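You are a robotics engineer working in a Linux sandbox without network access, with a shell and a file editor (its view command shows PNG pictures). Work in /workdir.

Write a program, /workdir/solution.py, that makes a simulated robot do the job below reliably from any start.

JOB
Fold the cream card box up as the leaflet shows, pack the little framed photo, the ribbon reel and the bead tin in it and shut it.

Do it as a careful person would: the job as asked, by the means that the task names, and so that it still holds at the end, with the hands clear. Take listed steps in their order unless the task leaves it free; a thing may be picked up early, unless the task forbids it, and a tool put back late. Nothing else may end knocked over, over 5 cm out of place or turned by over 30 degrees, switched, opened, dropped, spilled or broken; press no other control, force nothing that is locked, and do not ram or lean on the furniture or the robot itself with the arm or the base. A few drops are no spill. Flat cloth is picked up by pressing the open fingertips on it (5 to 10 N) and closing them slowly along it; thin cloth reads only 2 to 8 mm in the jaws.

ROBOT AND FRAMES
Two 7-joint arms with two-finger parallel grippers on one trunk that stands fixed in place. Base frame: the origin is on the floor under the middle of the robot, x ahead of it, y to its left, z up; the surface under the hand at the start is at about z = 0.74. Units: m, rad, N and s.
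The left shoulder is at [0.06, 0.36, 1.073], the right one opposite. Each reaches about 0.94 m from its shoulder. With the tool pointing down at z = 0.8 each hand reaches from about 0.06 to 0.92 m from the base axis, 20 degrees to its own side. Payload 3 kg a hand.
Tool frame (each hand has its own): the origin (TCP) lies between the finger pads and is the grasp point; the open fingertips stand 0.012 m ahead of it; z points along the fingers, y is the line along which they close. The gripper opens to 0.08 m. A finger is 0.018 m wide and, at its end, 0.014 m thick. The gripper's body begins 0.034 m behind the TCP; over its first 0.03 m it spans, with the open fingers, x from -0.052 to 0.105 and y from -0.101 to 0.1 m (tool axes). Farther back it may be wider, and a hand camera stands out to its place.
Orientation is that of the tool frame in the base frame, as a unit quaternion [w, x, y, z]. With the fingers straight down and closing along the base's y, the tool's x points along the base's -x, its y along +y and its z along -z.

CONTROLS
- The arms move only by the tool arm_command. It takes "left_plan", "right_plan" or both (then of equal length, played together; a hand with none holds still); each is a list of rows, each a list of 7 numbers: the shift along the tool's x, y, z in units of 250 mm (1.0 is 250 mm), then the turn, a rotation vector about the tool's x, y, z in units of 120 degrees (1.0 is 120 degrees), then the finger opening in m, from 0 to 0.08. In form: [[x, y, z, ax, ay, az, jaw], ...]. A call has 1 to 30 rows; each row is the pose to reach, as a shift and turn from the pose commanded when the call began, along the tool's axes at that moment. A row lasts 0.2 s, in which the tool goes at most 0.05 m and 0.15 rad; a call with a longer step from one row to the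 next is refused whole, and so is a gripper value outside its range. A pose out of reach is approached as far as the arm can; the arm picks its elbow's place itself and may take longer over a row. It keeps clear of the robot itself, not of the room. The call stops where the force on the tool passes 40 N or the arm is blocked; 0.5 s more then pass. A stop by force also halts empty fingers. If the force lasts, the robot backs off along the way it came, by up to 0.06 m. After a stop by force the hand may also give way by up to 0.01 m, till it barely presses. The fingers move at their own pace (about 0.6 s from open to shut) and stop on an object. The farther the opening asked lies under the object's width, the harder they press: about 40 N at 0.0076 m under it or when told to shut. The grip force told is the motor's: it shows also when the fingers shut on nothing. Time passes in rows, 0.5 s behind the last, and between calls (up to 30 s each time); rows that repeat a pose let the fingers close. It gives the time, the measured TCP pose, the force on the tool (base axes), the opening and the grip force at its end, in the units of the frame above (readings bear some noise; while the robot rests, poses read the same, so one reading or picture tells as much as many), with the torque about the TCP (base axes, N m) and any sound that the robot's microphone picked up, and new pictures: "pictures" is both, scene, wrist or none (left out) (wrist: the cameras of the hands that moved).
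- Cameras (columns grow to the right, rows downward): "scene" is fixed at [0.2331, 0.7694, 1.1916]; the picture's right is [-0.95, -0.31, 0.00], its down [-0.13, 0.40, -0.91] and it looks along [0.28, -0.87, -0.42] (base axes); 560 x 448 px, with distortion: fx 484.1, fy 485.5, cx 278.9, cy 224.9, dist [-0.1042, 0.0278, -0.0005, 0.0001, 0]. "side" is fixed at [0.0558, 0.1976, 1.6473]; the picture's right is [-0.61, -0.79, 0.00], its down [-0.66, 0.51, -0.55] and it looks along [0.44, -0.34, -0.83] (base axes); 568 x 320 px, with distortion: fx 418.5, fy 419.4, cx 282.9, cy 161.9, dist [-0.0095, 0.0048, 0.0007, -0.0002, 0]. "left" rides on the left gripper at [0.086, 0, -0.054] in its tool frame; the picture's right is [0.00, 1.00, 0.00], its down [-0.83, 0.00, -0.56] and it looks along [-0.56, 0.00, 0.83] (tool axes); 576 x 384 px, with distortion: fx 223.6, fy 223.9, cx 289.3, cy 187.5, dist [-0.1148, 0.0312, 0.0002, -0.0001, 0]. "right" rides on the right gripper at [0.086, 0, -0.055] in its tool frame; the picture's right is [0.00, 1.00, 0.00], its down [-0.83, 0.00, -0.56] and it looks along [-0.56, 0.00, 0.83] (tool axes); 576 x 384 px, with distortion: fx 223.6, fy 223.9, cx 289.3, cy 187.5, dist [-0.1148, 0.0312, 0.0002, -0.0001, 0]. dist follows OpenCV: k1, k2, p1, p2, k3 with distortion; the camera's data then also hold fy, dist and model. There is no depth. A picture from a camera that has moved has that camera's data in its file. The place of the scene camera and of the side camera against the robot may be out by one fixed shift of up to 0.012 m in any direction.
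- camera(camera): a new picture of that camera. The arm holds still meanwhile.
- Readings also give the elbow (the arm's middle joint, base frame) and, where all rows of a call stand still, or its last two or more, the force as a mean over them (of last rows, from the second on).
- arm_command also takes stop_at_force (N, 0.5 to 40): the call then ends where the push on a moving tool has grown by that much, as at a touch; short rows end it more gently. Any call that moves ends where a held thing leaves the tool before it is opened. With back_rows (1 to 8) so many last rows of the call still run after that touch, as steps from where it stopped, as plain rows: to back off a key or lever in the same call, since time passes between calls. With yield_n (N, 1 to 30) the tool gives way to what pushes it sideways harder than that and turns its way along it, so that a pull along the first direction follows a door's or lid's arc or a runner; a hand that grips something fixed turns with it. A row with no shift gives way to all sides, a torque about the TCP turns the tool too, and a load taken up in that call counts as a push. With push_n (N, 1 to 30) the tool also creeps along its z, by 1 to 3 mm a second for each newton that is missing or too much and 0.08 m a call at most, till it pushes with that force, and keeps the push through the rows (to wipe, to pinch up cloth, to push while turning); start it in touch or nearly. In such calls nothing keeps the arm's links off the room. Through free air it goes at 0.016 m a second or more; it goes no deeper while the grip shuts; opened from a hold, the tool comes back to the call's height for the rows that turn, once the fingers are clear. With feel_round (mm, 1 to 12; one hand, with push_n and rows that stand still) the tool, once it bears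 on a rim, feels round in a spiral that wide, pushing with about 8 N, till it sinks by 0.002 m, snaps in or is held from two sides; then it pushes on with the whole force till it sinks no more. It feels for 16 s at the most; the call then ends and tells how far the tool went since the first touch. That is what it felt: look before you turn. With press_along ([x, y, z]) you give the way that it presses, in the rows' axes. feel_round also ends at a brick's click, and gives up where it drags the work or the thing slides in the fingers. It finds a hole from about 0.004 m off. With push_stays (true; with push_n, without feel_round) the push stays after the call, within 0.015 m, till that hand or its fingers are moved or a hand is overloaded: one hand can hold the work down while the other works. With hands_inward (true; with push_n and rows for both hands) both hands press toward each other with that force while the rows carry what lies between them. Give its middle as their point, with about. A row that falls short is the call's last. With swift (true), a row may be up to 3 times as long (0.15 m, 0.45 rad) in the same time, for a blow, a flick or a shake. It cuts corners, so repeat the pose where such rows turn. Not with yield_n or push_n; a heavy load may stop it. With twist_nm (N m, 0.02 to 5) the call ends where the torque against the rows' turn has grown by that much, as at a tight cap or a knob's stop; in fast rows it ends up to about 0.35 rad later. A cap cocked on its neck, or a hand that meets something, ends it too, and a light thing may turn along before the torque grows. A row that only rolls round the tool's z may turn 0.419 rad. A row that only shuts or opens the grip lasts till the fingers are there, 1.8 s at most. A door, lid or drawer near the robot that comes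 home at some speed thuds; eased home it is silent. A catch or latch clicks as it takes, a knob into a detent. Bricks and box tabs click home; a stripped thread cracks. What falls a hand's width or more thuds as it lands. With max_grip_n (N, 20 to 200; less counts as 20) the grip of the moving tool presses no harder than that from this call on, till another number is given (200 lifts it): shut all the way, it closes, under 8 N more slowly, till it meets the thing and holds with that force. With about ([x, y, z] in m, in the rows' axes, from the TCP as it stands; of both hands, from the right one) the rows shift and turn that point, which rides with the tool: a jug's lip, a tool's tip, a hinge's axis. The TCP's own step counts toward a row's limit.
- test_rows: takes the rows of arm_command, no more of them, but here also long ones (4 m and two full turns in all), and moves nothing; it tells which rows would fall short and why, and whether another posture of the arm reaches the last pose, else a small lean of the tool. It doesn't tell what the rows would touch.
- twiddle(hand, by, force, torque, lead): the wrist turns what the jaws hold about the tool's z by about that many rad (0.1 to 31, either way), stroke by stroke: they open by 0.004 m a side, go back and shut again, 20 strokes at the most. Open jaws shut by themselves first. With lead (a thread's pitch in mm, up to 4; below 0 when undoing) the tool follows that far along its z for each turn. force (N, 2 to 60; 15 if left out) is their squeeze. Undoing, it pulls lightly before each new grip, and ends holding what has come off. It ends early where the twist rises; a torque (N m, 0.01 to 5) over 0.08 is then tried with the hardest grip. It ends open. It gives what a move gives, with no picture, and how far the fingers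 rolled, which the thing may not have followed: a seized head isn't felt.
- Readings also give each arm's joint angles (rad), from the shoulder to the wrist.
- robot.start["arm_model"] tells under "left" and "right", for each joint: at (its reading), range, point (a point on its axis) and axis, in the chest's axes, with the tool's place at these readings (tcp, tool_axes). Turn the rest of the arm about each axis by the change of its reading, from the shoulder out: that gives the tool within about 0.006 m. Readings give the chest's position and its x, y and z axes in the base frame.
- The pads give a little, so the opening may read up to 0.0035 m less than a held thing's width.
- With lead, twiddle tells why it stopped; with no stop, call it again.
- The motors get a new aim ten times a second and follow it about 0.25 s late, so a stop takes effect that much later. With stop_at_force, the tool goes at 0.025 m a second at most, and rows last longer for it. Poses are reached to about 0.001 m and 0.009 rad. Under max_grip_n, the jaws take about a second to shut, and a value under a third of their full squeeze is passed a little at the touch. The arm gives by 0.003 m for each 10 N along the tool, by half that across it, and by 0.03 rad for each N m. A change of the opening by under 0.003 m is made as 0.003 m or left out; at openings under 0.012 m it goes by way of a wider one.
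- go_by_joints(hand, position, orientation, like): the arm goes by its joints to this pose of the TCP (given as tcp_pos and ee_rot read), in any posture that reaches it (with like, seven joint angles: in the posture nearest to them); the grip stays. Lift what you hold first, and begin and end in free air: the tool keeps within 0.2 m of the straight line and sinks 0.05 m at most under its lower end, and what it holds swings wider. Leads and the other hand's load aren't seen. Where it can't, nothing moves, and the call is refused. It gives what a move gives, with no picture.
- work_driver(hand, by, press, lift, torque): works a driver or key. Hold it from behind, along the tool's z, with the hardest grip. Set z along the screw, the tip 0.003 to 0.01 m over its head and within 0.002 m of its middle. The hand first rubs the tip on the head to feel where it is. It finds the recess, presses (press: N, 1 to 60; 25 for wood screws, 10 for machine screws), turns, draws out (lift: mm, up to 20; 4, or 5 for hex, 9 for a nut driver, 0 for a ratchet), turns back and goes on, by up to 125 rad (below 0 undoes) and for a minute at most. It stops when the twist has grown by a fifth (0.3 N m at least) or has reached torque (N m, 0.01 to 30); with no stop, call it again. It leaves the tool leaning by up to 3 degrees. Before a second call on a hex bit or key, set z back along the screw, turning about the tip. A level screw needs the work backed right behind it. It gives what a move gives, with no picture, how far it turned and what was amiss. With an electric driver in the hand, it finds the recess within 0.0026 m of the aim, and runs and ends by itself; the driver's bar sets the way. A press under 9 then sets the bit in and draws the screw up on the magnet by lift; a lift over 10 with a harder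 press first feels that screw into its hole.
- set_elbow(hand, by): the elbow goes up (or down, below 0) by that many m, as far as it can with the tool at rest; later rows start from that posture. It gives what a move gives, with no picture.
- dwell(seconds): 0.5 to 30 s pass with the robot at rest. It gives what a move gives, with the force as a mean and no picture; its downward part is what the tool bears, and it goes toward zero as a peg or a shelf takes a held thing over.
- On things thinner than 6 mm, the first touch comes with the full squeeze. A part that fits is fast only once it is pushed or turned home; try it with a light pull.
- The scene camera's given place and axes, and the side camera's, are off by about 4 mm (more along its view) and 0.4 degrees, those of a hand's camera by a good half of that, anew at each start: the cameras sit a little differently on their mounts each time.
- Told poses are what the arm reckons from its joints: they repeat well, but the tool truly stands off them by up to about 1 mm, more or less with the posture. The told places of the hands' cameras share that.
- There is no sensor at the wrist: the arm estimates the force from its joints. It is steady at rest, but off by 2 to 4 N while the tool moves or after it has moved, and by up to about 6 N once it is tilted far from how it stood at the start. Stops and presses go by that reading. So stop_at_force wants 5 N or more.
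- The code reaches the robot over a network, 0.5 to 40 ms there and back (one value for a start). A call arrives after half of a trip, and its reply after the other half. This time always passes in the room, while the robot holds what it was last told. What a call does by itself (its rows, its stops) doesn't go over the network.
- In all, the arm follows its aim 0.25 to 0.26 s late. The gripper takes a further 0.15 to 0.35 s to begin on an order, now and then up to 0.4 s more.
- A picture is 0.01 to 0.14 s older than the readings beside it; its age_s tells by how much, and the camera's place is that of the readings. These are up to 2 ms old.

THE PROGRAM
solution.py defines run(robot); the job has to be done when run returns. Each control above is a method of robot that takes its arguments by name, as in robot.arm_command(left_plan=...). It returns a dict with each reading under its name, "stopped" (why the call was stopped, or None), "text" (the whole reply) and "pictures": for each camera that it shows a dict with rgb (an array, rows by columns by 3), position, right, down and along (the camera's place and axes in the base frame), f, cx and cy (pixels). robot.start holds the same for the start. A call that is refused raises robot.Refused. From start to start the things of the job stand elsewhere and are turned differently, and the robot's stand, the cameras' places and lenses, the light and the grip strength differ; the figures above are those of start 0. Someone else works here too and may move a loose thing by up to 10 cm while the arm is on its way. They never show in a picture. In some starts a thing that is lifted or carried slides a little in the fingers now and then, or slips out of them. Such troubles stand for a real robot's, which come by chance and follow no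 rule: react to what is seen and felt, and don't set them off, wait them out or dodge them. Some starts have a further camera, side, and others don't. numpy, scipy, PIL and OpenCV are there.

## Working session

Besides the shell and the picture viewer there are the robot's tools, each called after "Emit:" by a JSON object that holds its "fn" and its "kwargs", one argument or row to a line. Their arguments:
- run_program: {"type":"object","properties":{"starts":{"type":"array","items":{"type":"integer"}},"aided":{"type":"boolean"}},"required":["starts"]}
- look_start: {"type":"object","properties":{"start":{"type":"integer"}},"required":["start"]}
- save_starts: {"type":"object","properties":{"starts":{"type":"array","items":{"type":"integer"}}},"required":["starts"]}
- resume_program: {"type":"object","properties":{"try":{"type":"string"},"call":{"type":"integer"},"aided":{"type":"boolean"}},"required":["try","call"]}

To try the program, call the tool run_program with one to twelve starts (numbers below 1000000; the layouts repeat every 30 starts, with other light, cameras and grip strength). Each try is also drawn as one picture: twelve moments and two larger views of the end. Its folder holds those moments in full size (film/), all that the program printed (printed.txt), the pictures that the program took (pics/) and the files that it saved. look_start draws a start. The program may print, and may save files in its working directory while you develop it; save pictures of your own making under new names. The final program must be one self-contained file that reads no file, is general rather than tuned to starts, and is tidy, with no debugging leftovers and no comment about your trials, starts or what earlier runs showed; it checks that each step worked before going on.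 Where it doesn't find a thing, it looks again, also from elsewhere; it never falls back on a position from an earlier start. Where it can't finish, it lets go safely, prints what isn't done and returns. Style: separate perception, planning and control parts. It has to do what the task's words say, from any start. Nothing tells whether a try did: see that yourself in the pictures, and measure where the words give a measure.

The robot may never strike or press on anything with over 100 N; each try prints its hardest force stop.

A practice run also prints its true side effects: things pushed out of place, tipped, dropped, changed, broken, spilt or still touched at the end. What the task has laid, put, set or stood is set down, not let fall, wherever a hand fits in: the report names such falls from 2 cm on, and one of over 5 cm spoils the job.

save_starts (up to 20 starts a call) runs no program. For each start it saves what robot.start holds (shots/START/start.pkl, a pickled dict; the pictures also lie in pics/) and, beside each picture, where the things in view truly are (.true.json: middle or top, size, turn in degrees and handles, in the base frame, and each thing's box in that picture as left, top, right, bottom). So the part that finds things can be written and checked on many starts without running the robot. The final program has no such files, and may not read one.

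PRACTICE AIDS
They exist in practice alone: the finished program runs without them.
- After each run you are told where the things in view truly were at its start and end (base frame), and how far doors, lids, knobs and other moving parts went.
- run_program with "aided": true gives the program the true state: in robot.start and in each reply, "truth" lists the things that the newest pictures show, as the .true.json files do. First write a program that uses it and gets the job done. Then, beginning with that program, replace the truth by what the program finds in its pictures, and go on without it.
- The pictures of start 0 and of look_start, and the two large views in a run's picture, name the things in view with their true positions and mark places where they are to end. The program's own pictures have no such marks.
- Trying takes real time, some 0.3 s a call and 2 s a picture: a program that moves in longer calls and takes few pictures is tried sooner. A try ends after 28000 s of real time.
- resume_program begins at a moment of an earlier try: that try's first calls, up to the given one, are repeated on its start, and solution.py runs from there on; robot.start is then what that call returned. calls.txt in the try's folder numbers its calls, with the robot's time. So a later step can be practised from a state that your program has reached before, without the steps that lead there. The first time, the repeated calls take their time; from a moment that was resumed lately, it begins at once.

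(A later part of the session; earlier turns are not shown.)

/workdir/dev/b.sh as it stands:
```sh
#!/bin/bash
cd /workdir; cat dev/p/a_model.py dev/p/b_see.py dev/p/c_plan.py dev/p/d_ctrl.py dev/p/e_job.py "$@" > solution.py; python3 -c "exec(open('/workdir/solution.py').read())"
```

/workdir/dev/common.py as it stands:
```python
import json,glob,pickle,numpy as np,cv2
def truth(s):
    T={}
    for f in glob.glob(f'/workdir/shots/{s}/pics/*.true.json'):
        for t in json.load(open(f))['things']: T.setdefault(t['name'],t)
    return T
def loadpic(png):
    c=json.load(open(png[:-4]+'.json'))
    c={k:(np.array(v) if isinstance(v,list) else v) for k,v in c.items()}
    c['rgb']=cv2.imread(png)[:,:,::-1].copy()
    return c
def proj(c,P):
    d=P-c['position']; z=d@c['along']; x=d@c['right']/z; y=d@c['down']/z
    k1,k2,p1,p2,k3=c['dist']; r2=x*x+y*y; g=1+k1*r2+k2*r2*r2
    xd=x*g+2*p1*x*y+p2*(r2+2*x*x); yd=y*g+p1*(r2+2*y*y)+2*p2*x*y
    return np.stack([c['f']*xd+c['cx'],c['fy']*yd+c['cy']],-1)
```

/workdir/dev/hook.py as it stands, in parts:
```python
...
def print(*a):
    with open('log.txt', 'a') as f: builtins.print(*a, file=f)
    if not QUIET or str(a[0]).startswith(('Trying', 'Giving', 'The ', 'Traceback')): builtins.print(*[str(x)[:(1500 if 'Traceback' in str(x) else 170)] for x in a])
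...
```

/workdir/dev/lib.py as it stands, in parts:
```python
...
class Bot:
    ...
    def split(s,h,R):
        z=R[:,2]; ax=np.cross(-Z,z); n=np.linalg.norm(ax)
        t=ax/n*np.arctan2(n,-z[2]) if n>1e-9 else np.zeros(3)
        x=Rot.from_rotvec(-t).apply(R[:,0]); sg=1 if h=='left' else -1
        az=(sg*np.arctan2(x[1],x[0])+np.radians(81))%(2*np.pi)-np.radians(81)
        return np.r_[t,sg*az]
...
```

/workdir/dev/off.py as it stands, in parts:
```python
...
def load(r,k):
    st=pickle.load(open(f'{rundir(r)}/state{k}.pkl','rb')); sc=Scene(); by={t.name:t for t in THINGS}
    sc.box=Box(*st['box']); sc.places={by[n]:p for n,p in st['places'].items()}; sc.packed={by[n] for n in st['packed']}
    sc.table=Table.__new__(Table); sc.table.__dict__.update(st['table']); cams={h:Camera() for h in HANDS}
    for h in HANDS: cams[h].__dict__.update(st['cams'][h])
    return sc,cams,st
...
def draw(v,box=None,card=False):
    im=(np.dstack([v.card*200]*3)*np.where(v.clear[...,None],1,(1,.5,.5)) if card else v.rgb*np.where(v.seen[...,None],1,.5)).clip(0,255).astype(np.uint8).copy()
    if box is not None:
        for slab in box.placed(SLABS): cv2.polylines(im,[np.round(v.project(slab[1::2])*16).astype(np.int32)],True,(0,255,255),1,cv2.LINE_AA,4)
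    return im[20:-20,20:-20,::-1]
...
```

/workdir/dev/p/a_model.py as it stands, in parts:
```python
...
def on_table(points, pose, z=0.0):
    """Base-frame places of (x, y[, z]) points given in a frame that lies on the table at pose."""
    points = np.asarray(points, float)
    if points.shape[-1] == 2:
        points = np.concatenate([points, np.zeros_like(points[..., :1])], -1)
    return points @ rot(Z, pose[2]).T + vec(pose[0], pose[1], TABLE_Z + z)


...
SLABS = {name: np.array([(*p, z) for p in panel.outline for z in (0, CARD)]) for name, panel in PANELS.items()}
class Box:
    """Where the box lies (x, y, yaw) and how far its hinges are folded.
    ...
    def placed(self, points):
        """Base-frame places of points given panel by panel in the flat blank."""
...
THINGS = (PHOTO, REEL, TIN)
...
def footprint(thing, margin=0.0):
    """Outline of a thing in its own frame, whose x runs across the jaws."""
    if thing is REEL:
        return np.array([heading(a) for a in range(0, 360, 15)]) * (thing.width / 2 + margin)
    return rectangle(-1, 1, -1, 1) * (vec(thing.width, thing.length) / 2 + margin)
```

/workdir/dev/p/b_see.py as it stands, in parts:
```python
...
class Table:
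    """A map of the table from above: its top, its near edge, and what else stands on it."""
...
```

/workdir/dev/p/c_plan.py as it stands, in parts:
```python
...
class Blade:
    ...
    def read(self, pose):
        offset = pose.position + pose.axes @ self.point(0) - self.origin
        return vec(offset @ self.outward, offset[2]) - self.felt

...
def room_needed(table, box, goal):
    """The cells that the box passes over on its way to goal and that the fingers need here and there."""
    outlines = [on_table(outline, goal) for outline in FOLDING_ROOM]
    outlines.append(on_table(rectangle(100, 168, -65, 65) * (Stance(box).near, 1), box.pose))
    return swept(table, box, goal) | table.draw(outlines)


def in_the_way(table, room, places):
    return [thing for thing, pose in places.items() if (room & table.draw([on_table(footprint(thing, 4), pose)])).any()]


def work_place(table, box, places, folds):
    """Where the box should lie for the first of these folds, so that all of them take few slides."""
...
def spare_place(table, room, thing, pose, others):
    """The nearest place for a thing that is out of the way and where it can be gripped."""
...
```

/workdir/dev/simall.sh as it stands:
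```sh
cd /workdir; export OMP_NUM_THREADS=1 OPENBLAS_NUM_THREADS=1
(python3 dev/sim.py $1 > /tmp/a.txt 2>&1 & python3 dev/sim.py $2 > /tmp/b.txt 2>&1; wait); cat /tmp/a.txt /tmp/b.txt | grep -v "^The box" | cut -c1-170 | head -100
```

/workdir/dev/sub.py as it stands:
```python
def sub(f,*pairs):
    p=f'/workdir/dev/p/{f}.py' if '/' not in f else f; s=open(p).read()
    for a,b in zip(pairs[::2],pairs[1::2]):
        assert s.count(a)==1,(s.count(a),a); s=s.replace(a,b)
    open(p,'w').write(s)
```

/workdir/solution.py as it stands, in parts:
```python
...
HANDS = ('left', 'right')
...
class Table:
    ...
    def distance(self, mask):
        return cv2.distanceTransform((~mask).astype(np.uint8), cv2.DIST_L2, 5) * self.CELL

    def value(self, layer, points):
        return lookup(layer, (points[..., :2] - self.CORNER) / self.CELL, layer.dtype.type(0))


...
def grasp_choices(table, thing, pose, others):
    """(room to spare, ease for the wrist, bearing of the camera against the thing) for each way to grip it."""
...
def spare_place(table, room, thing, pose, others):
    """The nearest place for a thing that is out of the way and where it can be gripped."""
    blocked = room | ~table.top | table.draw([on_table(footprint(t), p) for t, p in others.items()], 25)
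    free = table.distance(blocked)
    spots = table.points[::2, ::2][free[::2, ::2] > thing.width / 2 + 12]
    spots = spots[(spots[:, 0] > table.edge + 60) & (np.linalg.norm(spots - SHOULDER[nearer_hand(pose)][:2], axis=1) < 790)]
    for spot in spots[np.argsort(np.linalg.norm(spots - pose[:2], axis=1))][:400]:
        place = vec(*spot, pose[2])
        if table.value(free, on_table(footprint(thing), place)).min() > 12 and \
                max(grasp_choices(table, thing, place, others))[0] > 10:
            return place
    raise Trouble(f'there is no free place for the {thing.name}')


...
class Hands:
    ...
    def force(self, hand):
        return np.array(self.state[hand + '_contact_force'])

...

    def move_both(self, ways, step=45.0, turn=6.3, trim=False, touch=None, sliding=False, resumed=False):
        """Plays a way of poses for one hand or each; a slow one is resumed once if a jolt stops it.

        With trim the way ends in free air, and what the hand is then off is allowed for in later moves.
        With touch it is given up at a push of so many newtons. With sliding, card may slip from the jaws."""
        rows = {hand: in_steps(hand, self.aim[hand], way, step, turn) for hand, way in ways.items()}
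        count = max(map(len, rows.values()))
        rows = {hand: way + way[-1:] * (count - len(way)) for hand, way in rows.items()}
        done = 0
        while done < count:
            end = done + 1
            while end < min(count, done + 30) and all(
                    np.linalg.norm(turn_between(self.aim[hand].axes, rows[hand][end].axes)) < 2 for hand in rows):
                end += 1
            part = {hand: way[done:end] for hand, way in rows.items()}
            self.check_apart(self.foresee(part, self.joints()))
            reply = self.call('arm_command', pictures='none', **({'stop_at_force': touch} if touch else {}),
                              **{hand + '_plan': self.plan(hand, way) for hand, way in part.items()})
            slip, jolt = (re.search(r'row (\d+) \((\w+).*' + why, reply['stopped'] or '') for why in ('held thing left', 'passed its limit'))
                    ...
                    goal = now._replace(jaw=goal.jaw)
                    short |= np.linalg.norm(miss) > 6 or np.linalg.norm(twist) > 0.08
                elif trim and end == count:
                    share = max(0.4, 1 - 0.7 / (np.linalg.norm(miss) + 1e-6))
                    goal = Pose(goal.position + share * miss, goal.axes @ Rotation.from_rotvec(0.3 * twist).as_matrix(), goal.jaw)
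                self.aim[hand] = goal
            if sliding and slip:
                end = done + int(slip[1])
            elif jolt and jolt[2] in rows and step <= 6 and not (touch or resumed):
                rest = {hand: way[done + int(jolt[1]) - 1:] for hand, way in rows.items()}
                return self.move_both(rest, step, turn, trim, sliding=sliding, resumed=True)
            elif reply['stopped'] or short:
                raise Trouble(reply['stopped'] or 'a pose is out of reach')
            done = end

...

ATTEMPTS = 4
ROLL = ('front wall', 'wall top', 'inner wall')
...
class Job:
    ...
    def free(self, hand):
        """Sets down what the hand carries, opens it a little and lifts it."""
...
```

```bash
cd /workdir && cat dev/off.py | head -50; python3 - <<'E'
exec(open('/workdir/dev/off.py').read())
import pickle
st=pickle.load(open('runs/100_start107/state12.pkl','rb'))
print(st['box'][0], st['places'], st['box'][2])
t=Table.__new__(Table); t.__dict__.update(st['table']); box=Box(*st['box']); by={x.name:x for x in THINGS}; pl={by[n]:p for n,p in st['places'].items()}
g=work_place(t,box,pl,[('flap',)]); print('goal',g, g is box.pose, 'edge', t.edge)
room=room_needed(t,box,g); b=in_the_way(t,room,pl); print([x.name for x in b])
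for th in b: print(spare_place(t,room,th,pl[th],{k:v for k,v in pl.items() if k is not th}))
im=np.zeros(t.SHAPE+(3,),np.uint8); im[t.top]=(60,90,60); im[t.taken]=(90,60,60); im[room]+=np.uint8((60,60,0))
im[t.draw(box.placed(SLABS))]=(200,190,160)
for th,p in pl.items(): im[t.draw([on_table(footprint(th),p)])]=(255,0,255)
cv2.imwrite('out/a.png',cv2.resize(im[60:340,:200].transpose(1,0,2)[::-1,::-1],None,fx=3,fy=3,interpolation=0)[...,::-1])
E
```

```text
import sys,pickle,glob,json; sys.path.insert(0,'/workdir/dev')
from common import loadpic
exec(''.join(open(f'/workdir/dev/p/{n}.py').read() for n in 'a_model b_see c_plan d_ctrl e_job'.split()))
np.set_printoptions(precision=1,suppress=True,linewidth=200)
def rundir(r): return f'/workdir/runs/{r}'
def load(r,k):
    st=pickle.load(open(f'{rundir(r)}/state{k}.pkl','rb')); sc=Scene(); by={t.name:t for t in THINGS}
    sc.box=Box(*st['box']); sc.places={by[n]:p for n,p in st['places'].items()}; sc.packed={by[n] for n in st['packed']}
    sc.table=Table.__new__(Table); sc.table.__dict__.update(st['table']); cams={h:Camera() for h in HANDS}
    for h in HANDS: cams[h].__dict__.update(st['cams'][h])
    return sc,cams,st
def view(r,n,cams):
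    """n: call number; needs the hook's masks.pkl"""
    M=[]
    with open(f'{rundir(r)}/masks.pkl','rb') as f:
        try:
            while 1: M.append(pickle.load(f))
        except EOFError: pass
    i=[m[0] for m in M].index(n); _,h,solids,balls=M[i]
    files=[f for f in sorted(glob.glob(f'{rundir(r)}/pics/*.png'),key=lambda f:int(f.split('/')[-1].split('_')[0]))]
    return View(loadpic(files[len(files)-len(M)+i]),cams[h],solids,balls)
def draw(v,box=None,card=False):
    im=(np.dstack([v.card*200]*3)*np.where(v.clear[...,None],1,(1,.5,.5)) if card else v.rgb*np.where(v.seen[...,None],1,.5)).clip(0,255).astype(np.uint8).copy()
    if box is not None:
        for slab in box.placed(SLABS): cv2.polylines(im,[np.round(v.project(slab[1::2])*16).astype(np.int32)],True,(0,255,255),1,cv2.LINE_AA,4)
    return im[20:-20,20:-20,::-1]
def marked(v,box):
    im=draw(v,box,True).copy(); m=match_outline(v,box,3); e=outline_errors(v,box,m)
    for t,x in zip(m.target,e): cv2.circle(im,(int(t[0]-20),int(t[1]-20)),2,(0,255,0) if abs(x)<1.3 else (0,0,255),-1)
    return np.hstack([draw(v),im])
def show(r,k,ns,ang={},pose=None,hinges=()):
    sc,cams,st=load(r,k); vs=[view(r,n,cams) for n in ns]
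    for v in vs: v.keep_to(sc.table)
    box=sc.box.but(pose,ang); f=fit_box(vs,box,hinges); print(r,ns,f.box.pose,f.support,round(f.share,2),{h:round(f.box.angles[h]) for h in hinges},[(lambda g:(g.support,round(g.share,2),g.box.pose))(fit_box([v],box)) for v in vs])
    return np.vstack([marked(v,f.box) for v in vs])
def save(*ims): cv2.imwrite('/workdir/out/a.png',np.vstack(ims))
def follows(r):
    F=[]
    with open(f'{rundir(r)}/follows.pkl','rb') as f:
        try:
            while 1: F.append(pickle.load(f))
        except EOFError: pass
    return F
def replay(r,n,pic=True):
    f=[f for f in follows(r) if f['n']==n][-1]; sc,cams,st=load(r,max(f['k'],1)); vs=[view(r,m,cams) for m in range(n-f['count']+1,n+1)]
    sc.box=Box(*f['box']); ok=sc.follow_box(vs,f['doubtful'],[Box(*x) for x in f['rivals']])
    print(r,n,ok,sc.box.pose,{h:round(sc.box.angles[h]) for h in f['doubtful']},[(lambda g:(g.support,round(g.share,2)))(fit_box([v],sc.box,reaches=())) for v in vs])
    return np.vstack([marked(v,sc.box) for v in vs])
def shots(r):
    M=[]
[463.  102.9 179.6] {'bead tin': array([ 540. , -368. ,   12.6]), 'little framed photo': array([596. , 320. , 112.5]), 'ribbon reel': array([420. , 352. ,  -4.3])} True
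goal [463.  102.9 179.6] True edge 284.0
['little framed photo']
[596.  320.  112.5]
```

```bash
cd /workdir && python3 - <<'E'
exec(open('dev/sub.py').read())
sub('c_plan', """        if table.value(free, on_table(footprint(thing), place)).min() > 12 and \\
                max(grasp_choices(table, thing, place, others))[0] > 10:
            return place
""", """        is_free = not (blocked & table.draw([on_table(footprint(thing, 12), place)])).any()
        if is_free and max(grasp_choices(table, thing, place, others))[0] > 10:
            return place
""", """    free = table.distance(blocked)
    spots = table.points[::2, ::2][free[::2, ::2] > thing.width / 2 + 12]
""", """    spots = table.points[::2, ::2][table.distance(blocked)[::2, ::2] > thing.width / 2 + 12]
""", "[:400]:", "[:800]:")
sub('d_ctrl', "sliding=False, resumed=False):", "sliding=False, may_resume=True):",
'''"""Plays a way of poses for one hand or each; a slow one is resumed once if a jolt stops it.
''', '''"""Plays a way of poses for one hand or each; a slow one is resumed once after a jolt, unless the other hand is pressing.
''',
"""        done = 0
        while done < count:
""", """        may_resume &= step <= 6 and not touch and all(np.linalg.norm(self.force(hand)) < 9 for hand in HANDS if hand not in ways)
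        done = 0
        while done < count:
""", "elif jolt and jolt[2] in rows and step <= 6 and not (touch or resumed):", "elif may_resume and jolt and jolt[2] in rows:",
"sliding=sliding, resumed=True)", "sliding=sliding, may_resume=False)")
sub('e_job', "ATTEMPTS = 4", "ATTEMPTS = 6")
E
sh dev/b.sh; python3 -m pyflakes solution.py 2>&1 | head; python3 - <<'E'
import ast,re,collections
s=open('/workdir/solution.py').read(); t=ast.parse(s)
names=collections.Counter(re.findall(r'\w+',s))
defs=[n.name for n in ast.walk(t) if isinstance(n,(ast.FunctionDef,ast.ClassDef))]+[x.id for n in t.body if isinstance(n,ast.Assign) for tt in n.targets for x in ast.walk(tt) if isinstance(x,ast.Name)]
print([d for d in defs if names[d]<2])
for f in ast.walk(t):
    if isinstance(f,ast.FunctionDef):
        st={n.id for n in ast.walk(f) if isinstance(n,ast.Name) and isinstance(n.ctx,ast.Store)}|{a.arg for a in f.args.args}
        ld={n.id for n in ast.walk(f) if isinstance(n,ast.Name) and isinstance(n.ctx,ast.Load)}
        if st-ld-{'_','self'}: print(f.name,st-ld)
print(max(map(len,s.split('\n'))), len(s.split('\n')))
E
python3 - <<'E'
exec(open('/workdir/dev/off.py').read())
st=pickle.load(open('runs/100_start107/state12.pkl','rb'))
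t=Table.__new__(Table); t.__dict__.update(st['table']); box=Box(*st['box']); by={x.name:x for x in THINGS}; pl={by[n]:p for n,p in st['places'].items()}
g=work_place(t,box,pl,[('flap',)]); room=room_needed(t,box,g); b=in_the_way(t,room,pl)
for th in b: print(spare_place(t,room,th,pl[th],{k:v for k,v in pl.items() if k is not th}))
E
```

```text
python3.13: No module named pyflakes
[]
141 1667
[604.  328.  112.5]
```

```bash
cd /workdir && sh dev/simall.sh e o 2>&1 | grep -v "^   " | cut -c1-120; grep -c . /tmp/a.txt /tmp/b.txt; grep -h "Trying\|Giving" /tmp/a.txt /tmp/b.txt | head
```

```text
0 [522. -86.   4.] -> hoto  tin edge 100.0 -728.0 t 778
2 [609.  -1. 153.] -> (558, 0) edge 428.0 -776.0 t 754
4 [608.  97. 167.] ->  tin (562, 60) edge 432.0 -680.0 t 776
6 [536. -16. 176.] -> hoto (522, 0) edge 332.0 -784.0 t 776
8 [542. 102. 169.] -> hoto  tin edge 100.0 -676.0 t 776
10 [599.  47. 193.] -> (510, 60) edge 380.0 -728.0 t 755
12 [608.  67. 202.] ->  tin (558, 60) edge 428.0 -676.0 t 776
14 [722.  91. 143.] -> reel  tin (594, 20) edge 484.0 -680.0 t 801
16 [614.  28. 200.] -> (562, 40) edge 432.0 -724.0 t 753
18 [517.  69. 201.] ->  tin (468, 40) (468, 100) edge 328.0 -680.0 t 802
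20 [516.  87. 176.] ->  tin  tin (462, 20) (492, 60) edge 332.0 -680.0 t 825
22 [619. -20. 218.] -> reel (566, 20) edge 436.0 -780.0 t 779
24 [643.  37. 154.] -> reel (558, 60) edge 428.0 -728.0 t 775
26 [716.  87. 188.] -> (574, 60) edge 484.0 -676.0 t 755
28 [566.   0. 187.] -> hoto reel (492, 60) edge 332.0 -776.0 t 802
1 [675.  89. 173.] ->  tin (596, 20) edge 476.0 -676.0 t 776
3 [627. 126. 175.] ->  tin (558, 60) edge 428.0 -628.0 t 776
5 [512. -13. 183.] ->  tin edge 332.0 -780.0 t 753
7 [496.  50. 191.] -> hoto reel edge 100.0 -720.0 t 775
9 [619.  24. 179.] ->  tin (504, 20) edge 384.0 -732.0 t 779
11 [473.  36. 190.] ->  tin (424, 0) hoto reel (484, 80) edge 284.0 -728.0 t 853
13 [673.  27.   8.] ->  tin (586, -40) edge 476.0 -628.0 t 780
15 [602. -86.   2.] -> reel (558, -60) edge 428.0 -724.0 t 779
17 [509.  37. 190.] ->  tin (454, 20) hoto reel (464, 100) edge 284.0 -728.0 t 853
19 [ 619. -139.  334.] -> reel (562, -80) edge 432.0 -780.0 t 778
21 [633. 129. 192.] ->  tin (562, 60) edge 432.0 -628.0 t 775
23 [580.  72. 181.] ->  tin (474, 40) (464, 100) edge 384.0 -676.0 t 804
25 [712.  19. 193.] -> (574, -20) edge 484.0 -728.0 t 755
27 [ 471. -179.  342.] -> hoto reel (492, -60) edge 332.0 -800.0 t 806
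29 [565. -58. 182.] -> hoto reel (510, 60) edge 380.0 -800.0 t 803
/tmp/a.txt:34
/tmp/b.txt:39
```

```bash
cd /workdir && sh dev/b.sh && grep -c "HOOK\|truth" solution.py; cp solution.py dev/final_v1.py
```

```text
0
```

Emit:
{"fn": "run_program", "kwargs": {
  "starts": [1000,1001,1003,1007,1012,1015,1020,1023,1024,1027,1033,1034]
}}

```text
start 1000: the program ran to its end; ended at 542 s after 235 calls; force stops 0; side effects: none; picture: runs/101_start1000/film.png
truly, at the start (base frame, m): cream card box middle [0.6, 0.047, 0.741], turned -166.0 degrees; little framed photo middle [0.678, 0.302, 0.748], turned -98.0 degrees; cream card box inside top [0.6, 0.046, 0.743], turned -166.0 degrees; ribbon reel middle [0.523, 0.307, 0.749], turned -113.0 degrees; bead tin middle [0.595, -0.333, 0.749], turned -113.0 degrees; cream card box right back ear middle [0.517, -0.074, 0.741], turned to 0.0 degrees (shut 90.0, open 0.0); cream card box right lid wing middle [0.549, -0.167, 0.741], turned to 0.0 degrees (shut 90.0, open 0.0); cream card box back wall middle [0.623, -0.049, 0.741], turned to -0.0 degrees (shut 90.0, open 0.0); cream card box lid middle [0.645, -0.14, 0.741], turned to 0.0 degrees (shut 90.0, open 0.0); cream card box inner wall middle [0.564, 0.194, 0.741], turned to 0.0 degrees (shut 90.0, open 0.0); cream card box wall top middle [0.57, 0.169, 0.741], turned to -0.0 degrees (shut 90.0, open 0.0); cream card box right side middle [0.493, 0.022, 0.741], turned to 0.0 degrees (shut 90.0, open 0.0); cream card box front wall middle [0.576, 0.144, 0.741], turned to -0.0 degrees (shut 90.0, open 0.0); cream card box lid flap middle [0.666, -0.227, 0.741], turned to 0.0 degrees (shut 90.0, open 0.0); cream card box right front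 ear middle [0.47, 0.121, 0.741], turned to -0.0 degrees (shut 90.0, open 0.0); cream card box left lid wing middle [0.742, -0.12, 0.741], turned to 0.0 degrees (shut 90.0, open 0.0)
truly, at the end (base frame, m): cream card box middle [0.508, 0.058, 0.742], turned -179.0 degrees; little framed photo middle [0.678, 0.302, 0.748], turned -98.0 degrees; cream card box inside top [0.508, 0.056, 0.743], turned -179.0 degrees; ribbon reel middle [0.523, 0.307, 0.749], turned -113.0 degrees; bead tin middle [0.595, -0.333, 0.749], turned -113.0 degrees; cream card box inner wall middle [0.505, 0.208, 0.742], turned to 0.2 degrees (shut 90.0, open 0.0); cream card box lid middle [0.512, -0.136, 0.742], turned to 0.0 degrees (shut 90.0, open 0.0); cream card box wall top middle [0.506, 0.183, 0.742], turned to -0.2 degrees (shut 90.0, open 0.0); cream card box right front ear middle [0.444, 0.128, 0.769], turned to 94.2 degrees (shut 90.0, open 0.0); cream card box front wall middle [0.506, 0.157, 0.742], turned to 0.0 degrees (shut 90.0, open 0.0); cream card box left front ear middle [0.602, 0.161, 0.763], turned to -12.1 degrees (shut 90.0, open 0.0); cream card box lid flap middle [0.513, -0.225, 0.742], turned to 0.1 degrees (shut 90.0, open 0.0); cream card box left lid wing middle [0.611, -0.137, 0.742], turned to 0.1 degrees (shut 90.0, open 0.0); cream card box back wall middle [0.51, -0.042, 0.742], turned to -0.0 degrees (shut 90.0, open 0.0); cream card box right lid wing middle [0.413, -0.14, 0.742], turned to 0.2 degrees (shut 90.0, open 0.0); cream card box left back ear middle [0.574, -0.013, 0.768], turned to 92.3 degrees (shut 90.0, open 0.0)
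truly, parts that move: cream card box right back ear turns from 90 (shut) to 0 (open) degrees: 0 at the start, -27.9 to 156.5 on the way, 92.6 at the end; cream card box right lid wing turns from 90 (shut) to 0 (open) degrees: 0 at the start, 0 to 0.2 on the way, 0.2 at the end; cream card box back wall turns from 90 (shut) to 0 (open) degrees: -0 at the start, -0 to 0.2 on the way, -0 at the end; cream card box lid turns from 90 (shut) to 0 (open) degrees: 0 at the start, 0 to 0 on the way, 0 at the end; cream card box inner wall turns from 90 (shut) to 0 (open) degrees: 0 at the start, 0 to 0.3 on the way, 0.2 at the end; cream card box wall top turns from 90 (shut) to 0 (open) degrees: -0 at the start, -0.3 to -0 on the way, -0.2 at the end; cream card box right side turns from 90 (shut) to 0 (open) degrees: 0 at the start, 0 to 146.4 on the way, 80.1 at the end; cream card box front wall turns from 90 (shut) to 0 (open) degrees: -0 at the start, -0 to 0.1 on the way, 0 at the end
Giving up: could not fold the near front ear. Not done: fold the near front ear, fold the far front ear, true the sides, roll and lock the front wall, fold the back wall, fold the near wing, fold the far wing, fold the flap, set the tray down, pack the little framed photo, pack the ribbon reel, pack the bead tin, shut the lid.

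start 1001: the program ran to its end; ended at 1047 s after 535 calls; force stops 0; side effects: none; picture: runs/101_start1001/film.png
truly, at the start (base frame, m): cream card box middle [0.474, 0.035, 0.741], turned -170.0 degrees; little framed photo middle [0.576, 0.297, 0.748], turned -83.0 degrees; cream card box inside top [0.474, 0.033, 0.743], turned -170.0 degrees; ribbon reel middle [0.399, 0.306, 0.749], turned -79.0 degrees; bead tin middle [0.478, -0.336, 0.749], turned -67.0 degrees; gift box leaflet middle [0.803, -0.064, 0.873], turned -77.0 degrees; cream card box left front ear middle [0.564, 0.154, 0.741], turned to -0.0 degrees (shut 90.0, open 0.0); cream card box left lid wing middle [0.605, -0.141, 0.741], turned to 0.0 degrees (shut 90.0, open 0.0); cream card box inner wall middle [0.448, 0.183, 0.741], turned to 0.0 degrees (shut 90.0, open 0.0); cream card box left back ear middle [0.598, -0.044, 0.741], turned to 0.0 degrees (shut 90.0, open 0.0); cream card box wall top middle [0.453, 0.158, 0.741], turned to -0.0 degrees (shut 90.0, open 0.0); cream card box front wall middle [0.457, 0.133, 0.741], turned to -0.0 degrees (shut 90.0, open 0.0); cream card box lid middle [0.507, -0.155, 0.741], turned to 0.0 degrees (shut 90.0, open 0.0); cream card box lid flap middle [0.522, -0.244, 0.741], turned to 0.0 degrees (shut 90.0, open 0.0); cream card box back wall middle [0.491, -0.063, 0.741], turned to -0.0 degrees (shut 90.0, open 0.0); cream card box left side middle [0.582, 0.054, 0.741], turned to 0.0 degrees (shut 90.0, open 0.0)
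truly, at the end (base frame, m): cream card box middle [0.482, 0.084, 0.741], turned -180.0 degrees; little framed photo middle [0.51, 0.101, 0.751], turned -180.0 degrees; cream card box inside top [0.482, 0.082, 0.743], turned -180.0 degrees; ribbon reel middle [0.455, 0.047, 0.752], turned -104.0 degrees; bead tin middle [0.444, 0.11, 0.752], turned -90.0 degrees; cream card box wall top middle [0.481, 0.157, 0.787], turned to 83.1 degrees (shut 90.0, open 0.0); cream card box front wall middle [0.481, 0.16, 0.764], turned to 89.4 degrees (shut 90.0, open 0.0); cream card box inner wall middle [0.481, 0.153, 0.765], turned to 95.9 degrees (shut 90.0, open 0.0); cream card box lid flap middle [0.481, 0.149, 0.764], turned to 85.2 degrees (shut 90.0, open 0.0); cream card box left front ear middle [0.539, 0.157, 0.764], turned to 89.6 degrees (shut 90.0, open 0.0); cream card box back wall middle [0.482, 0.006, 0.764], turned to 87.3 degrees (shut 90.0, open 0.0); cream card box right back ear middle [0.421, 0.01, 0.764], turned to 89.5 degrees (shut 90.0, open 0.0); cream card box left back ear middle [0.543, 0.01, 0.764], turned to 89.5 degrees (shut 90.0, open 0.0); cream card box lid middle [0.482, 0.077, 0.784], turned to 94.4 degrees (shut 90.0, open 0.0); cream card box right lid wing middle [0.401, 0.079, 0.767], turned to 93.0 degrees (shut 90.0, open 0.0); cream card box left lid wing middle [0.563, 0.079, 0.767], turned to 93.1 degrees (shut 90.0, open 0.0)
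truly, parts that move: cream card box left front ear turns from 90 (shut) to 0 (open) degrees: -0 at the start, -27.3 to 155.5 on the way, 89.6 at the end; cream card box left lid wing turns from 90 (shut) to 0 (open) degrees: 0 at the start, 0 to 157.5 on the way, 93.1 at the end; cream card box inner wall turns from 90 (shut) to 0 (open) degrees: 0 at the start, 0 to 129.2 on the way, 95.9 at the end; cream card box left back ear turns from 90 (shut) to 0 (open) degrees: 0 at the start, -27.3 to 154.4 on the way, 89.5 at the end; cream card box wall top turns from 90 (shut) to 0 (open) degrees: -0 at the start, -0.2 to 90 on the way, 83.1 at the end; cream card box front wall turns from 90 (shut) to 0 (open) degrees: -0 at the start, -0.1 to 91 on the way, 89.4 at the end; cream card box lid turns from 90 (shut) to 0 (open) degrees: 0 at the start, -0.7 to 94.4 on the way, 94.4 at the end; cream card box lid flap turns from 90 (shut) to 0 (open) degrees: 0 at the start, 0 to 102.8 on the way, 85.2 at the end
Trying to pack the little framed photo: the fingers missed the little framed photo.
The box is folded, packed and shut.

start 1003: the program ran to its end; ended at 932 s after 461 calls; force stops 0; side effects: none; picture: runs/101_start1003/film.png
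truly, at the start (base frame, m): cream card box middle [0.673, 0.027, 0.741], turned 8.0 degrees; little framed photo middle [0.779, 0.359, 0.748], turned -108.0 degrees; cream card box inside top [0.673, 0.028, 0.743], turned 8.0 degrees; ribbon reel middle [0.6, 0.403, 0.749], turned -95.0 degrees; bead tin middle [0.669, -0.225, 0.749], turned -77.0 degrees; cream card box left front ear middle [0.578, -0.089, 0.741], turned to -0.0 degrees (shut 90.0, open 0.0); cream card box left side middle [0.565, 0.012, 0.741], turned to 0.0 degrees (shut 90.0, open 0.0); cream card box left back ear middle [0.552, 0.11, 0.741], turned to 0.0 degrees (shut 90.0, open 0.0); cream card box front wall middle [0.686, -0.072, 0.741], turned to -0.0 degrees (shut 90.0, open 0.0); cream card box wall top middle [0.689, -0.097, 0.741], turned to -0.0 degrees (shut 90.0, open 0.0); cream card box inner wall middle [0.693, -0.123, 0.741], turned to 0.0 degrees (shut 90.0, open 0.0); cream card box left lid wing middle [0.548, 0.208, 0.741], turned to 0.0 degrees (shut 90.0, open 0.0); cream card box lid flap middle [0.635, 0.307, 0.741], turned to 0.0 degrees (shut 90.0, open 0.0); cream card box lid middle [0.647, 0.218, 0.741], turned to 0.0 degrees (shut 90.0, open 0.0); cream card box back wall middle [0.659, 0.125, 0.741], turned to -0.0 degrees (shut 90.0, open 0.0); cream card box right front ear middle [0.794, -0.06, 0.741], turned to -0.0 degrees (shut 90.0, open 0.0)
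truly, at the end (base frame, m): cream card box middle [0.577, -0.043, 0.741], turned 1.0 degrees; little framed photo middle [0.547, -0.058, 0.751], turned -179.0 degrees; cream card box inside top [0.577, -0.041, 0.743], turned 1.0 degrees; ribbon reel middle [0.6, -0.007, 0.752], turned -126.0 degrees; bead tin middle [0.616, -0.067, 0.752], turned -90.0 degrees; cream card box wall top middle [0.578, -0.116, 0.787], turned to 88.4 degrees (shut 90.0, open 0.0); cream card box front wall middle [0.578, -0.119, 0.764], turned to 89.3 degrees (shut 90.0, open 0.0); cream card box inner wall middle [0.578, -0.112, 0.765], turned to 90.7 degrees (shut 90.0, open 0.0); cream card box lid flap middle [0.578, -0.108, 0.766], turned to 85.7 degrees (shut 90.0, open 0.0); cream card box left front ear middle [0.52, -0.116, 0.764], turned to 89.6 degrees (shut 90.0, open 0.0); cream card box right front ear middle [0.636, -0.115, 0.764], turned to 89.6 degrees (shut 90.0, open 0.0); cream card box back wall middle [0.577, 0.035, 0.764], turned to 87.3 degrees (shut 90.0, open 0.0); cream card box right back ear middle [0.638, 0.032, 0.764], turned to 89.4 degrees (shut 90.0, open 0.0); cream card box left back ear middle [0.515, 0.03, 0.764], turned to 89.3 degrees (shut 90.0, open 0.0); cream card box lid middle [0.577, -0.035, 0.785], turned to 93.9 degrees (shut 90.0, open 0.0); cream card box left lid wing middle [0.496, -0.039, 0.768], turned to 93.0 degrees (shut 90.0, open 0.0)
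truly, parts that move: cream card box left front ear turns from 90 (shut) to 0 (open) degrees: -0 at the start, -25.4 to 155.3 on the way, 89.6 at the end; cream card box left side turns from 90 (shut) to 0 (open) degrees: 0 at the start, 0 to 145.2 on the way, 89.4 at the end; cream card box left back ear turns from 90 (shut) to 0 (open) degrees: 0 at the start, -25.4 to 153.9 on the way, 89.3 at the end; cream card box front wall turns from 90 (shut) to 0 (open) degrees: -0 at the start, -0.1 to 90.7 on the way, 89.3 at the end; cream card box wall top turns from 90 (shut) to 0 (open) degrees: -0 at the start, -0.3 to 97.5 on the way, 88.4 at the end; cream card box inner wall turns from 90 (shut) to 0 (open) degrees: 0 at the start, 0 to 108 on the way, 90.7 at the end; cream card box left lid wing turns from 90 (shut) to 0 (open) degrees: 0 at the start, 0 to 157.3 on the way, 93 at the end; cream card box lid flap turns from 90 (shut) to 0 (open) degrees: 0 at the start, 0 to 100.8 on the way, 85.7 at the end
Looking for the box: the arms would touch each other or the wall.
The box is folded, packed and shut.

start 1007: the program ran to its end; ended at 1011 s after 513 calls; force stops 0; side effects: none; picture: runs/101_start1007/film.png
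truly, at the start (base frame, m): cream card box middle [0.509, 0.038, 0.741], turned -170.0 degrees; little framed photo middle [0.58, 0.319, 0.748], turned -68.0 degrees; cream card box inside top [0.509, 0.036, 0.743], turned -170.0 degrees; ribbon reel middle [0.437, 0.266, 0.749], turned -73.0 degrees; bead tin middle [0.463, -0.336, 0.749], turned -78.0 degrees; cream card box inner wall middle [0.482, 0.186, 0.741], turned to 0.0 degrees (shut 90.0, open 0.0); cream card box wall top middle [0.487, 0.161, 0.741], turned to -0.0 degrees (shut 90.0, open 0.0); cream card box front wall middle [0.491, 0.136, 0.741], turned to -0.0 degrees (shut 90.0, open 0.0); cream card box left front ear middle [0.598, 0.158, 0.741], turned to -0.0 degrees (shut 90.0, open 0.0); cream card box lid flap middle [0.56, -0.24, 0.741], turned to 0.0 degrees (shut 90.0, open 0.0); cream card box lid middle [0.544, -0.152, 0.741], turned to 0.0 degrees (shut 90.0, open 0.0); cream card box right front ear middle [0.383, 0.119, 0.741], turned to -0.0 degrees (shut 90.0, open 0.0); cream card box left lid wing middle [0.642, -0.137, 0.741], turned to 0.0 degrees (shut 90.0, open 0.0); cream card box right lid wing middle [0.447, -0.173, 0.741], turned to 0.0 degrees (shut 90.0, open 0.0); cream card box left side middle [0.616, 0.058, 0.741], turned to 0.0 degrees (shut 90.0, open 0.0); cream card box back wall middle [0.527, -0.06, 0.741], turned to -0.0 degrees (shut 90.0, open 0.0)
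truly, at the end (base frame, m): cream card box middle [0.48, 0.085, 0.741], turned -180.0 degrees; little framed photo middle [0.513, 0.102, 0.751], turned -179.0 degrees; cream card box inside top [0.48, 0.084, 0.743], turned -180.0 degrees; ribbon reel middle [0.457, 0.049, 0.752], turned -102.0 degrees; bead tin middle [0.443, 0.111, 0.752], turned -90.0 degrees; cream card box wall top middle [0.48, 0.159, 0.787], turned to 82.4 degrees (shut 90.0, open 0.0); cream card box front wall middle [0.48, 0.162, 0.764], turned to 89.4 degrees (shut 90.0, open 0.0); cream card box inner wall middle [0.48, 0.155, 0.765], turned to 96.7 degrees (shut 90.0, open 0.0); cream card box lid flap middle [0.48, 0.151, 0.764], turned to 85.6 degrees (shut 90.0, open 0.0); cream card box right front ear middle [0.422, 0.159, 0.764], turned to 89.6 degrees (shut 90.0, open 0.0); cream card box left front ear middle [0.538, 0.159, 0.764], turned to 89.6 degrees (shut 90.0, open 0.0); cream card box back wall middle [0.481, 0.008, 0.764], turned to 87.6 degrees (shut 90.0, open 0.0); cream card box right back ear middle [0.419, 0.012, 0.764], turned to 90.0 degrees (shut 90.0, open 0.0); cream card box left back ear middle [0.542, 0.012, 0.764], turned to 89.4 degrees (shut 90.0, open 0.0); cream card box lid middle [0.48, 0.079, 0.784], turned to 94.1 degrees (shut 90.0, open 0.0); cream card box right lid wing middle [0.399, 0.081, 0.767], turned to 93.8 degrees (shut 90.0, open 0.0)
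truly, parts that move: cream card box inner wall turns from 90 (shut) to 0 (open) degrees: 0 at the start, 0 to 128.9 on the way, 96.7 at the end; cream card box wall top turns from 90 (shut) to 0 (open) degrees: -0 at the start, -0.2 to 90.2 on the way, 82.4 at the end; cream card box front wall turns from 90 (shut) to 0 (open) degrees: -0 at the start, -0.1 to 91 on the way, 89.4 at the end; cream card box left front ear turns from 90 (shut) to 0 (open) degrees: -0 at the start, -27.3 to 153.1 on the way, 89.6 at the end; cream card box lid flap turns from 90 (shut) to 0 (open) degrees: 0 at the start, -0.1 to 103.2 on the way, 85.6 at the end; cream card box lid turns from 90 (shut) to 0 (open) degrees: 0 at the start, -0.7 to 94.1 on the way, 94.1 at the end; cream card box right front ear turns from 90 (shut) to 0 (open) degrees: -0 at the start, -26.8 to 156.8 on the way, 89.6 at the end; cream card box left lid wing turns from 90 (shut) to 0 (open) degrees: 0 at the start, 0 to 158.5 on the way, 93.7 at the end
The box is folded, packed and shut.

start 1012: the program ran to its end; ended at 904 s after 446 calls; force stops 0; side effects: none; picture: runs/101_start1012/film.png
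truly, at the start (base frame, m): cream card box middle [0.618, -0.02, 0.741], turned -142.0 degrees; little framed photo middle [0.707, 0.215, 0.748], turned -107.0 degrees; cream card box inside top [0.619, -0.021, 0.743], turned -142.0 degrees; ribbon reel middle [0.589, 0.208, 0.749], turned -70.0 degrees; bead tin middle [0.602, -0.366, 0.749], turned -85.0 degrees; cream card box inner wall middle [0.525, 0.098, 0.741], turned to 0.0 degrees (shut 90.0, open 0.0); cream card box wall top middle [0.54, 0.078, 0.741], turned to -0.0 degrees (shut 90.0, open 0.0); cream card box left front ear middle [0.64, 0.128, 0.741], turned to -0.0 degrees (shut 90.0, open 0.0); cream card box front wall middle [0.556, 0.058, 0.741], turned to -0.0 degrees (shut 90.0, open 0.0); cream card box right back ear middle [0.594, -0.165, 0.741], turned to 0.0 degrees (shut 90.0, open 0.0); cream card box right lid wing middle [0.663, -0.235, 0.741], turned to 0.0 degrees (shut 90.0, open 0.0); cream card box right front ear middle [0.47, -0.008, 0.741], turned to -0.0 degrees (shut 90.0, open 0.0); cream card box right side middle [0.533, -0.088, 0.741], turned to 0.0 degrees (shut 90.0, open 0.0); cream card box left side middle [0.704, 0.048, 0.741], turned to 0.0 degrees (shut 90.0, open 0.0); cream card box back wall middle [0.68, -0.098, 0.741], turned to -0.0 degrees (shut 90.0, open 0.0); cream card box lid middle [0.739, -0.171, 0.741], turned to 0.0 degrees (shut 90.0, open 0.0)
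truly, at the end (base frame, m): cream card box middle [0.549, 0.023, 0.741], turned -180.0 degrees; cream card box inside top [0.549, 0.021, 0.743], turned -180.0 degrees; ribbon reel middle [0.527, -0.014, 0.752], turned -99.0 degrees; bead tin middle [0.513, 0.05, 0.752], turned -90.0 degrees; cream card box wall top middle [0.548, 0.096, 0.787], turned to 88.8 degrees (shut 90.0, open 0.0); cream card box front wall middle [0.548, 0.1, 0.764], turned to 89.3 degrees (shut 90.0, open 0.0); cream card box inner wall middle [0.548, 0.093, 0.765], turned to 90.3 degrees (shut 90.0, open 0.0); cream card box lid flap middle [0.548, 0.088, 0.764], turned to 85.2 degrees (shut 90.0, open 0.0); cream card box right front ear middle [0.49, 0.096, 0.764], turned to 89.6 degrees (shut 90.0, open 0.0); cream card box back wall middle [0.55, -0.055, 0.764], turned to 87.3 degrees (shut 90.0, open 0.0); cream card box right back ear middle [0.488, -0.051, 0.764], turned to 89.4 degrees (shut 90.0, open 0.0); cream card box left back ear middle [0.611, -0.05, 0.764], turned to 89.4 degrees (shut 90.0, open 0.0); cream card box lid middle [0.549, 0.016, 0.784], turned to 94.4 degrees (shut 90.0, open 0.0); cream card box left lid wing middle [0.63, 0.019, 0.767], turned to 93.0 degrees (shut 90.0, open 0.0); cream card box left side middle [0.636, 0.024, 0.764], turned to 89.5 degrees (shut 90.0, open 0.0); cream card box right lid wing middle [0.468, 0.018, 0.767], turned to 94.4 degrees (shut 90.0, open 0.0)
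truly, parts that move: cream card box inner wall turns from 90 (shut) to 0 (open) degrees: 0 at the start, 0 to 104.3 on the way, 90.3 at the end; cream card box wall top turns from 90 (shut) to 0 (open) degrees: -0 at the start, -0.3 to 97 on the way, 88.8 at the end; cream card box left front ear turns from 90 (shut) to 0 (open) degrees: -0 at the start, -24.6 to 157.7 on the way, 89.6 at the end; cream card box front wall turns from 90 (shut) to 0 (open) degrees: -0 at the start, -0.1 to 90.7 on the way, 89.3 at the end; cream card box right back ear turns from 90 (shut) to 0 (open) degrees: 0 at the start, -27.9 to 153.9 on the way, 89.4 at the end; cream card box right lid wing turns from 90 (shut) to 0 (open) degrees: 0 at the start, 0 to 159.8 on the way, 94.4 at the end; cream card box right front ear turns from 90 (shut) to 0 (open) degrees: -0 at the start, -27.9 to 155.8 on the way, 89.6 at the end; cream card box right side turns from 90 (shut) to 0 (open) degrees: 0 at the start, 0 to 146.5 on the way, 89.5 at the end
The box is folded, packed and shut.

start 1015: the program ran to its end; ended at 907 s after 450 calls; force stops 0; side effects: none; picture: runs/101_start1015/film.png
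truly, at the start (base frame, m): cream card box middle [0.712, 0.019, 0.741], turned -167.0 degrees; little framed photo middle [0.789, 0.295, 0.748], turned -106.0 degrees; cream card box inside top [0.712, 0.017, 0.743], turned -167.0 degrees; ribbon reel middle [0.661, 0.241, 0.749], turned -60.0 degrees; bead tin middle [0.693, -0.351, 0.749], turned -86.0 degrees; cream card box right front ear middle [0.583, 0.095, 0.741], turned to -0.0 degrees (shut 90.0, open 0.0); cream card box right lid wing middle [0.658, -0.194, 0.741], turned to 0.0 degrees (shut 90.0, open 0.0); cream card box inner wall middle [0.679, 0.166, 0.741], turned to 0.0 degrees (shut 90.0, open 0.0); cream card box right back ear middle [0.627, -0.101, 0.741], turned to 0.0 degrees (shut 90.0, open 0.0); cream card box wall top middle [0.685, 0.141, 0.741], turned to -0.0 degrees (shut 90.0, open 0.0); cream card box front wall middle [0.69, 0.116, 0.741], turned to -0.0 degrees (shut 90.0, open 0.0); cream card box lid middle [0.754, -0.169, 0.741], turned to 0.0 degrees (shut 90.0, open 0.0); cream card box right side middle [0.606, -0.005, 0.741], turned to 0.0 degrees (shut 90.0, open 0.0); cream card box back wall middle [0.734, -0.078, 0.741], turned to -0.0 degrees (shut 90.0, open 0.0); cream card box lid flap middle [0.774, -0.257, 0.741], turned to 0.0 degrees (shut 90.0, open 0.0); cream card box left front ear middle [0.796, 0.142, 0.741], turned to -0.0 degrees (shut 90.0, open 0.0)
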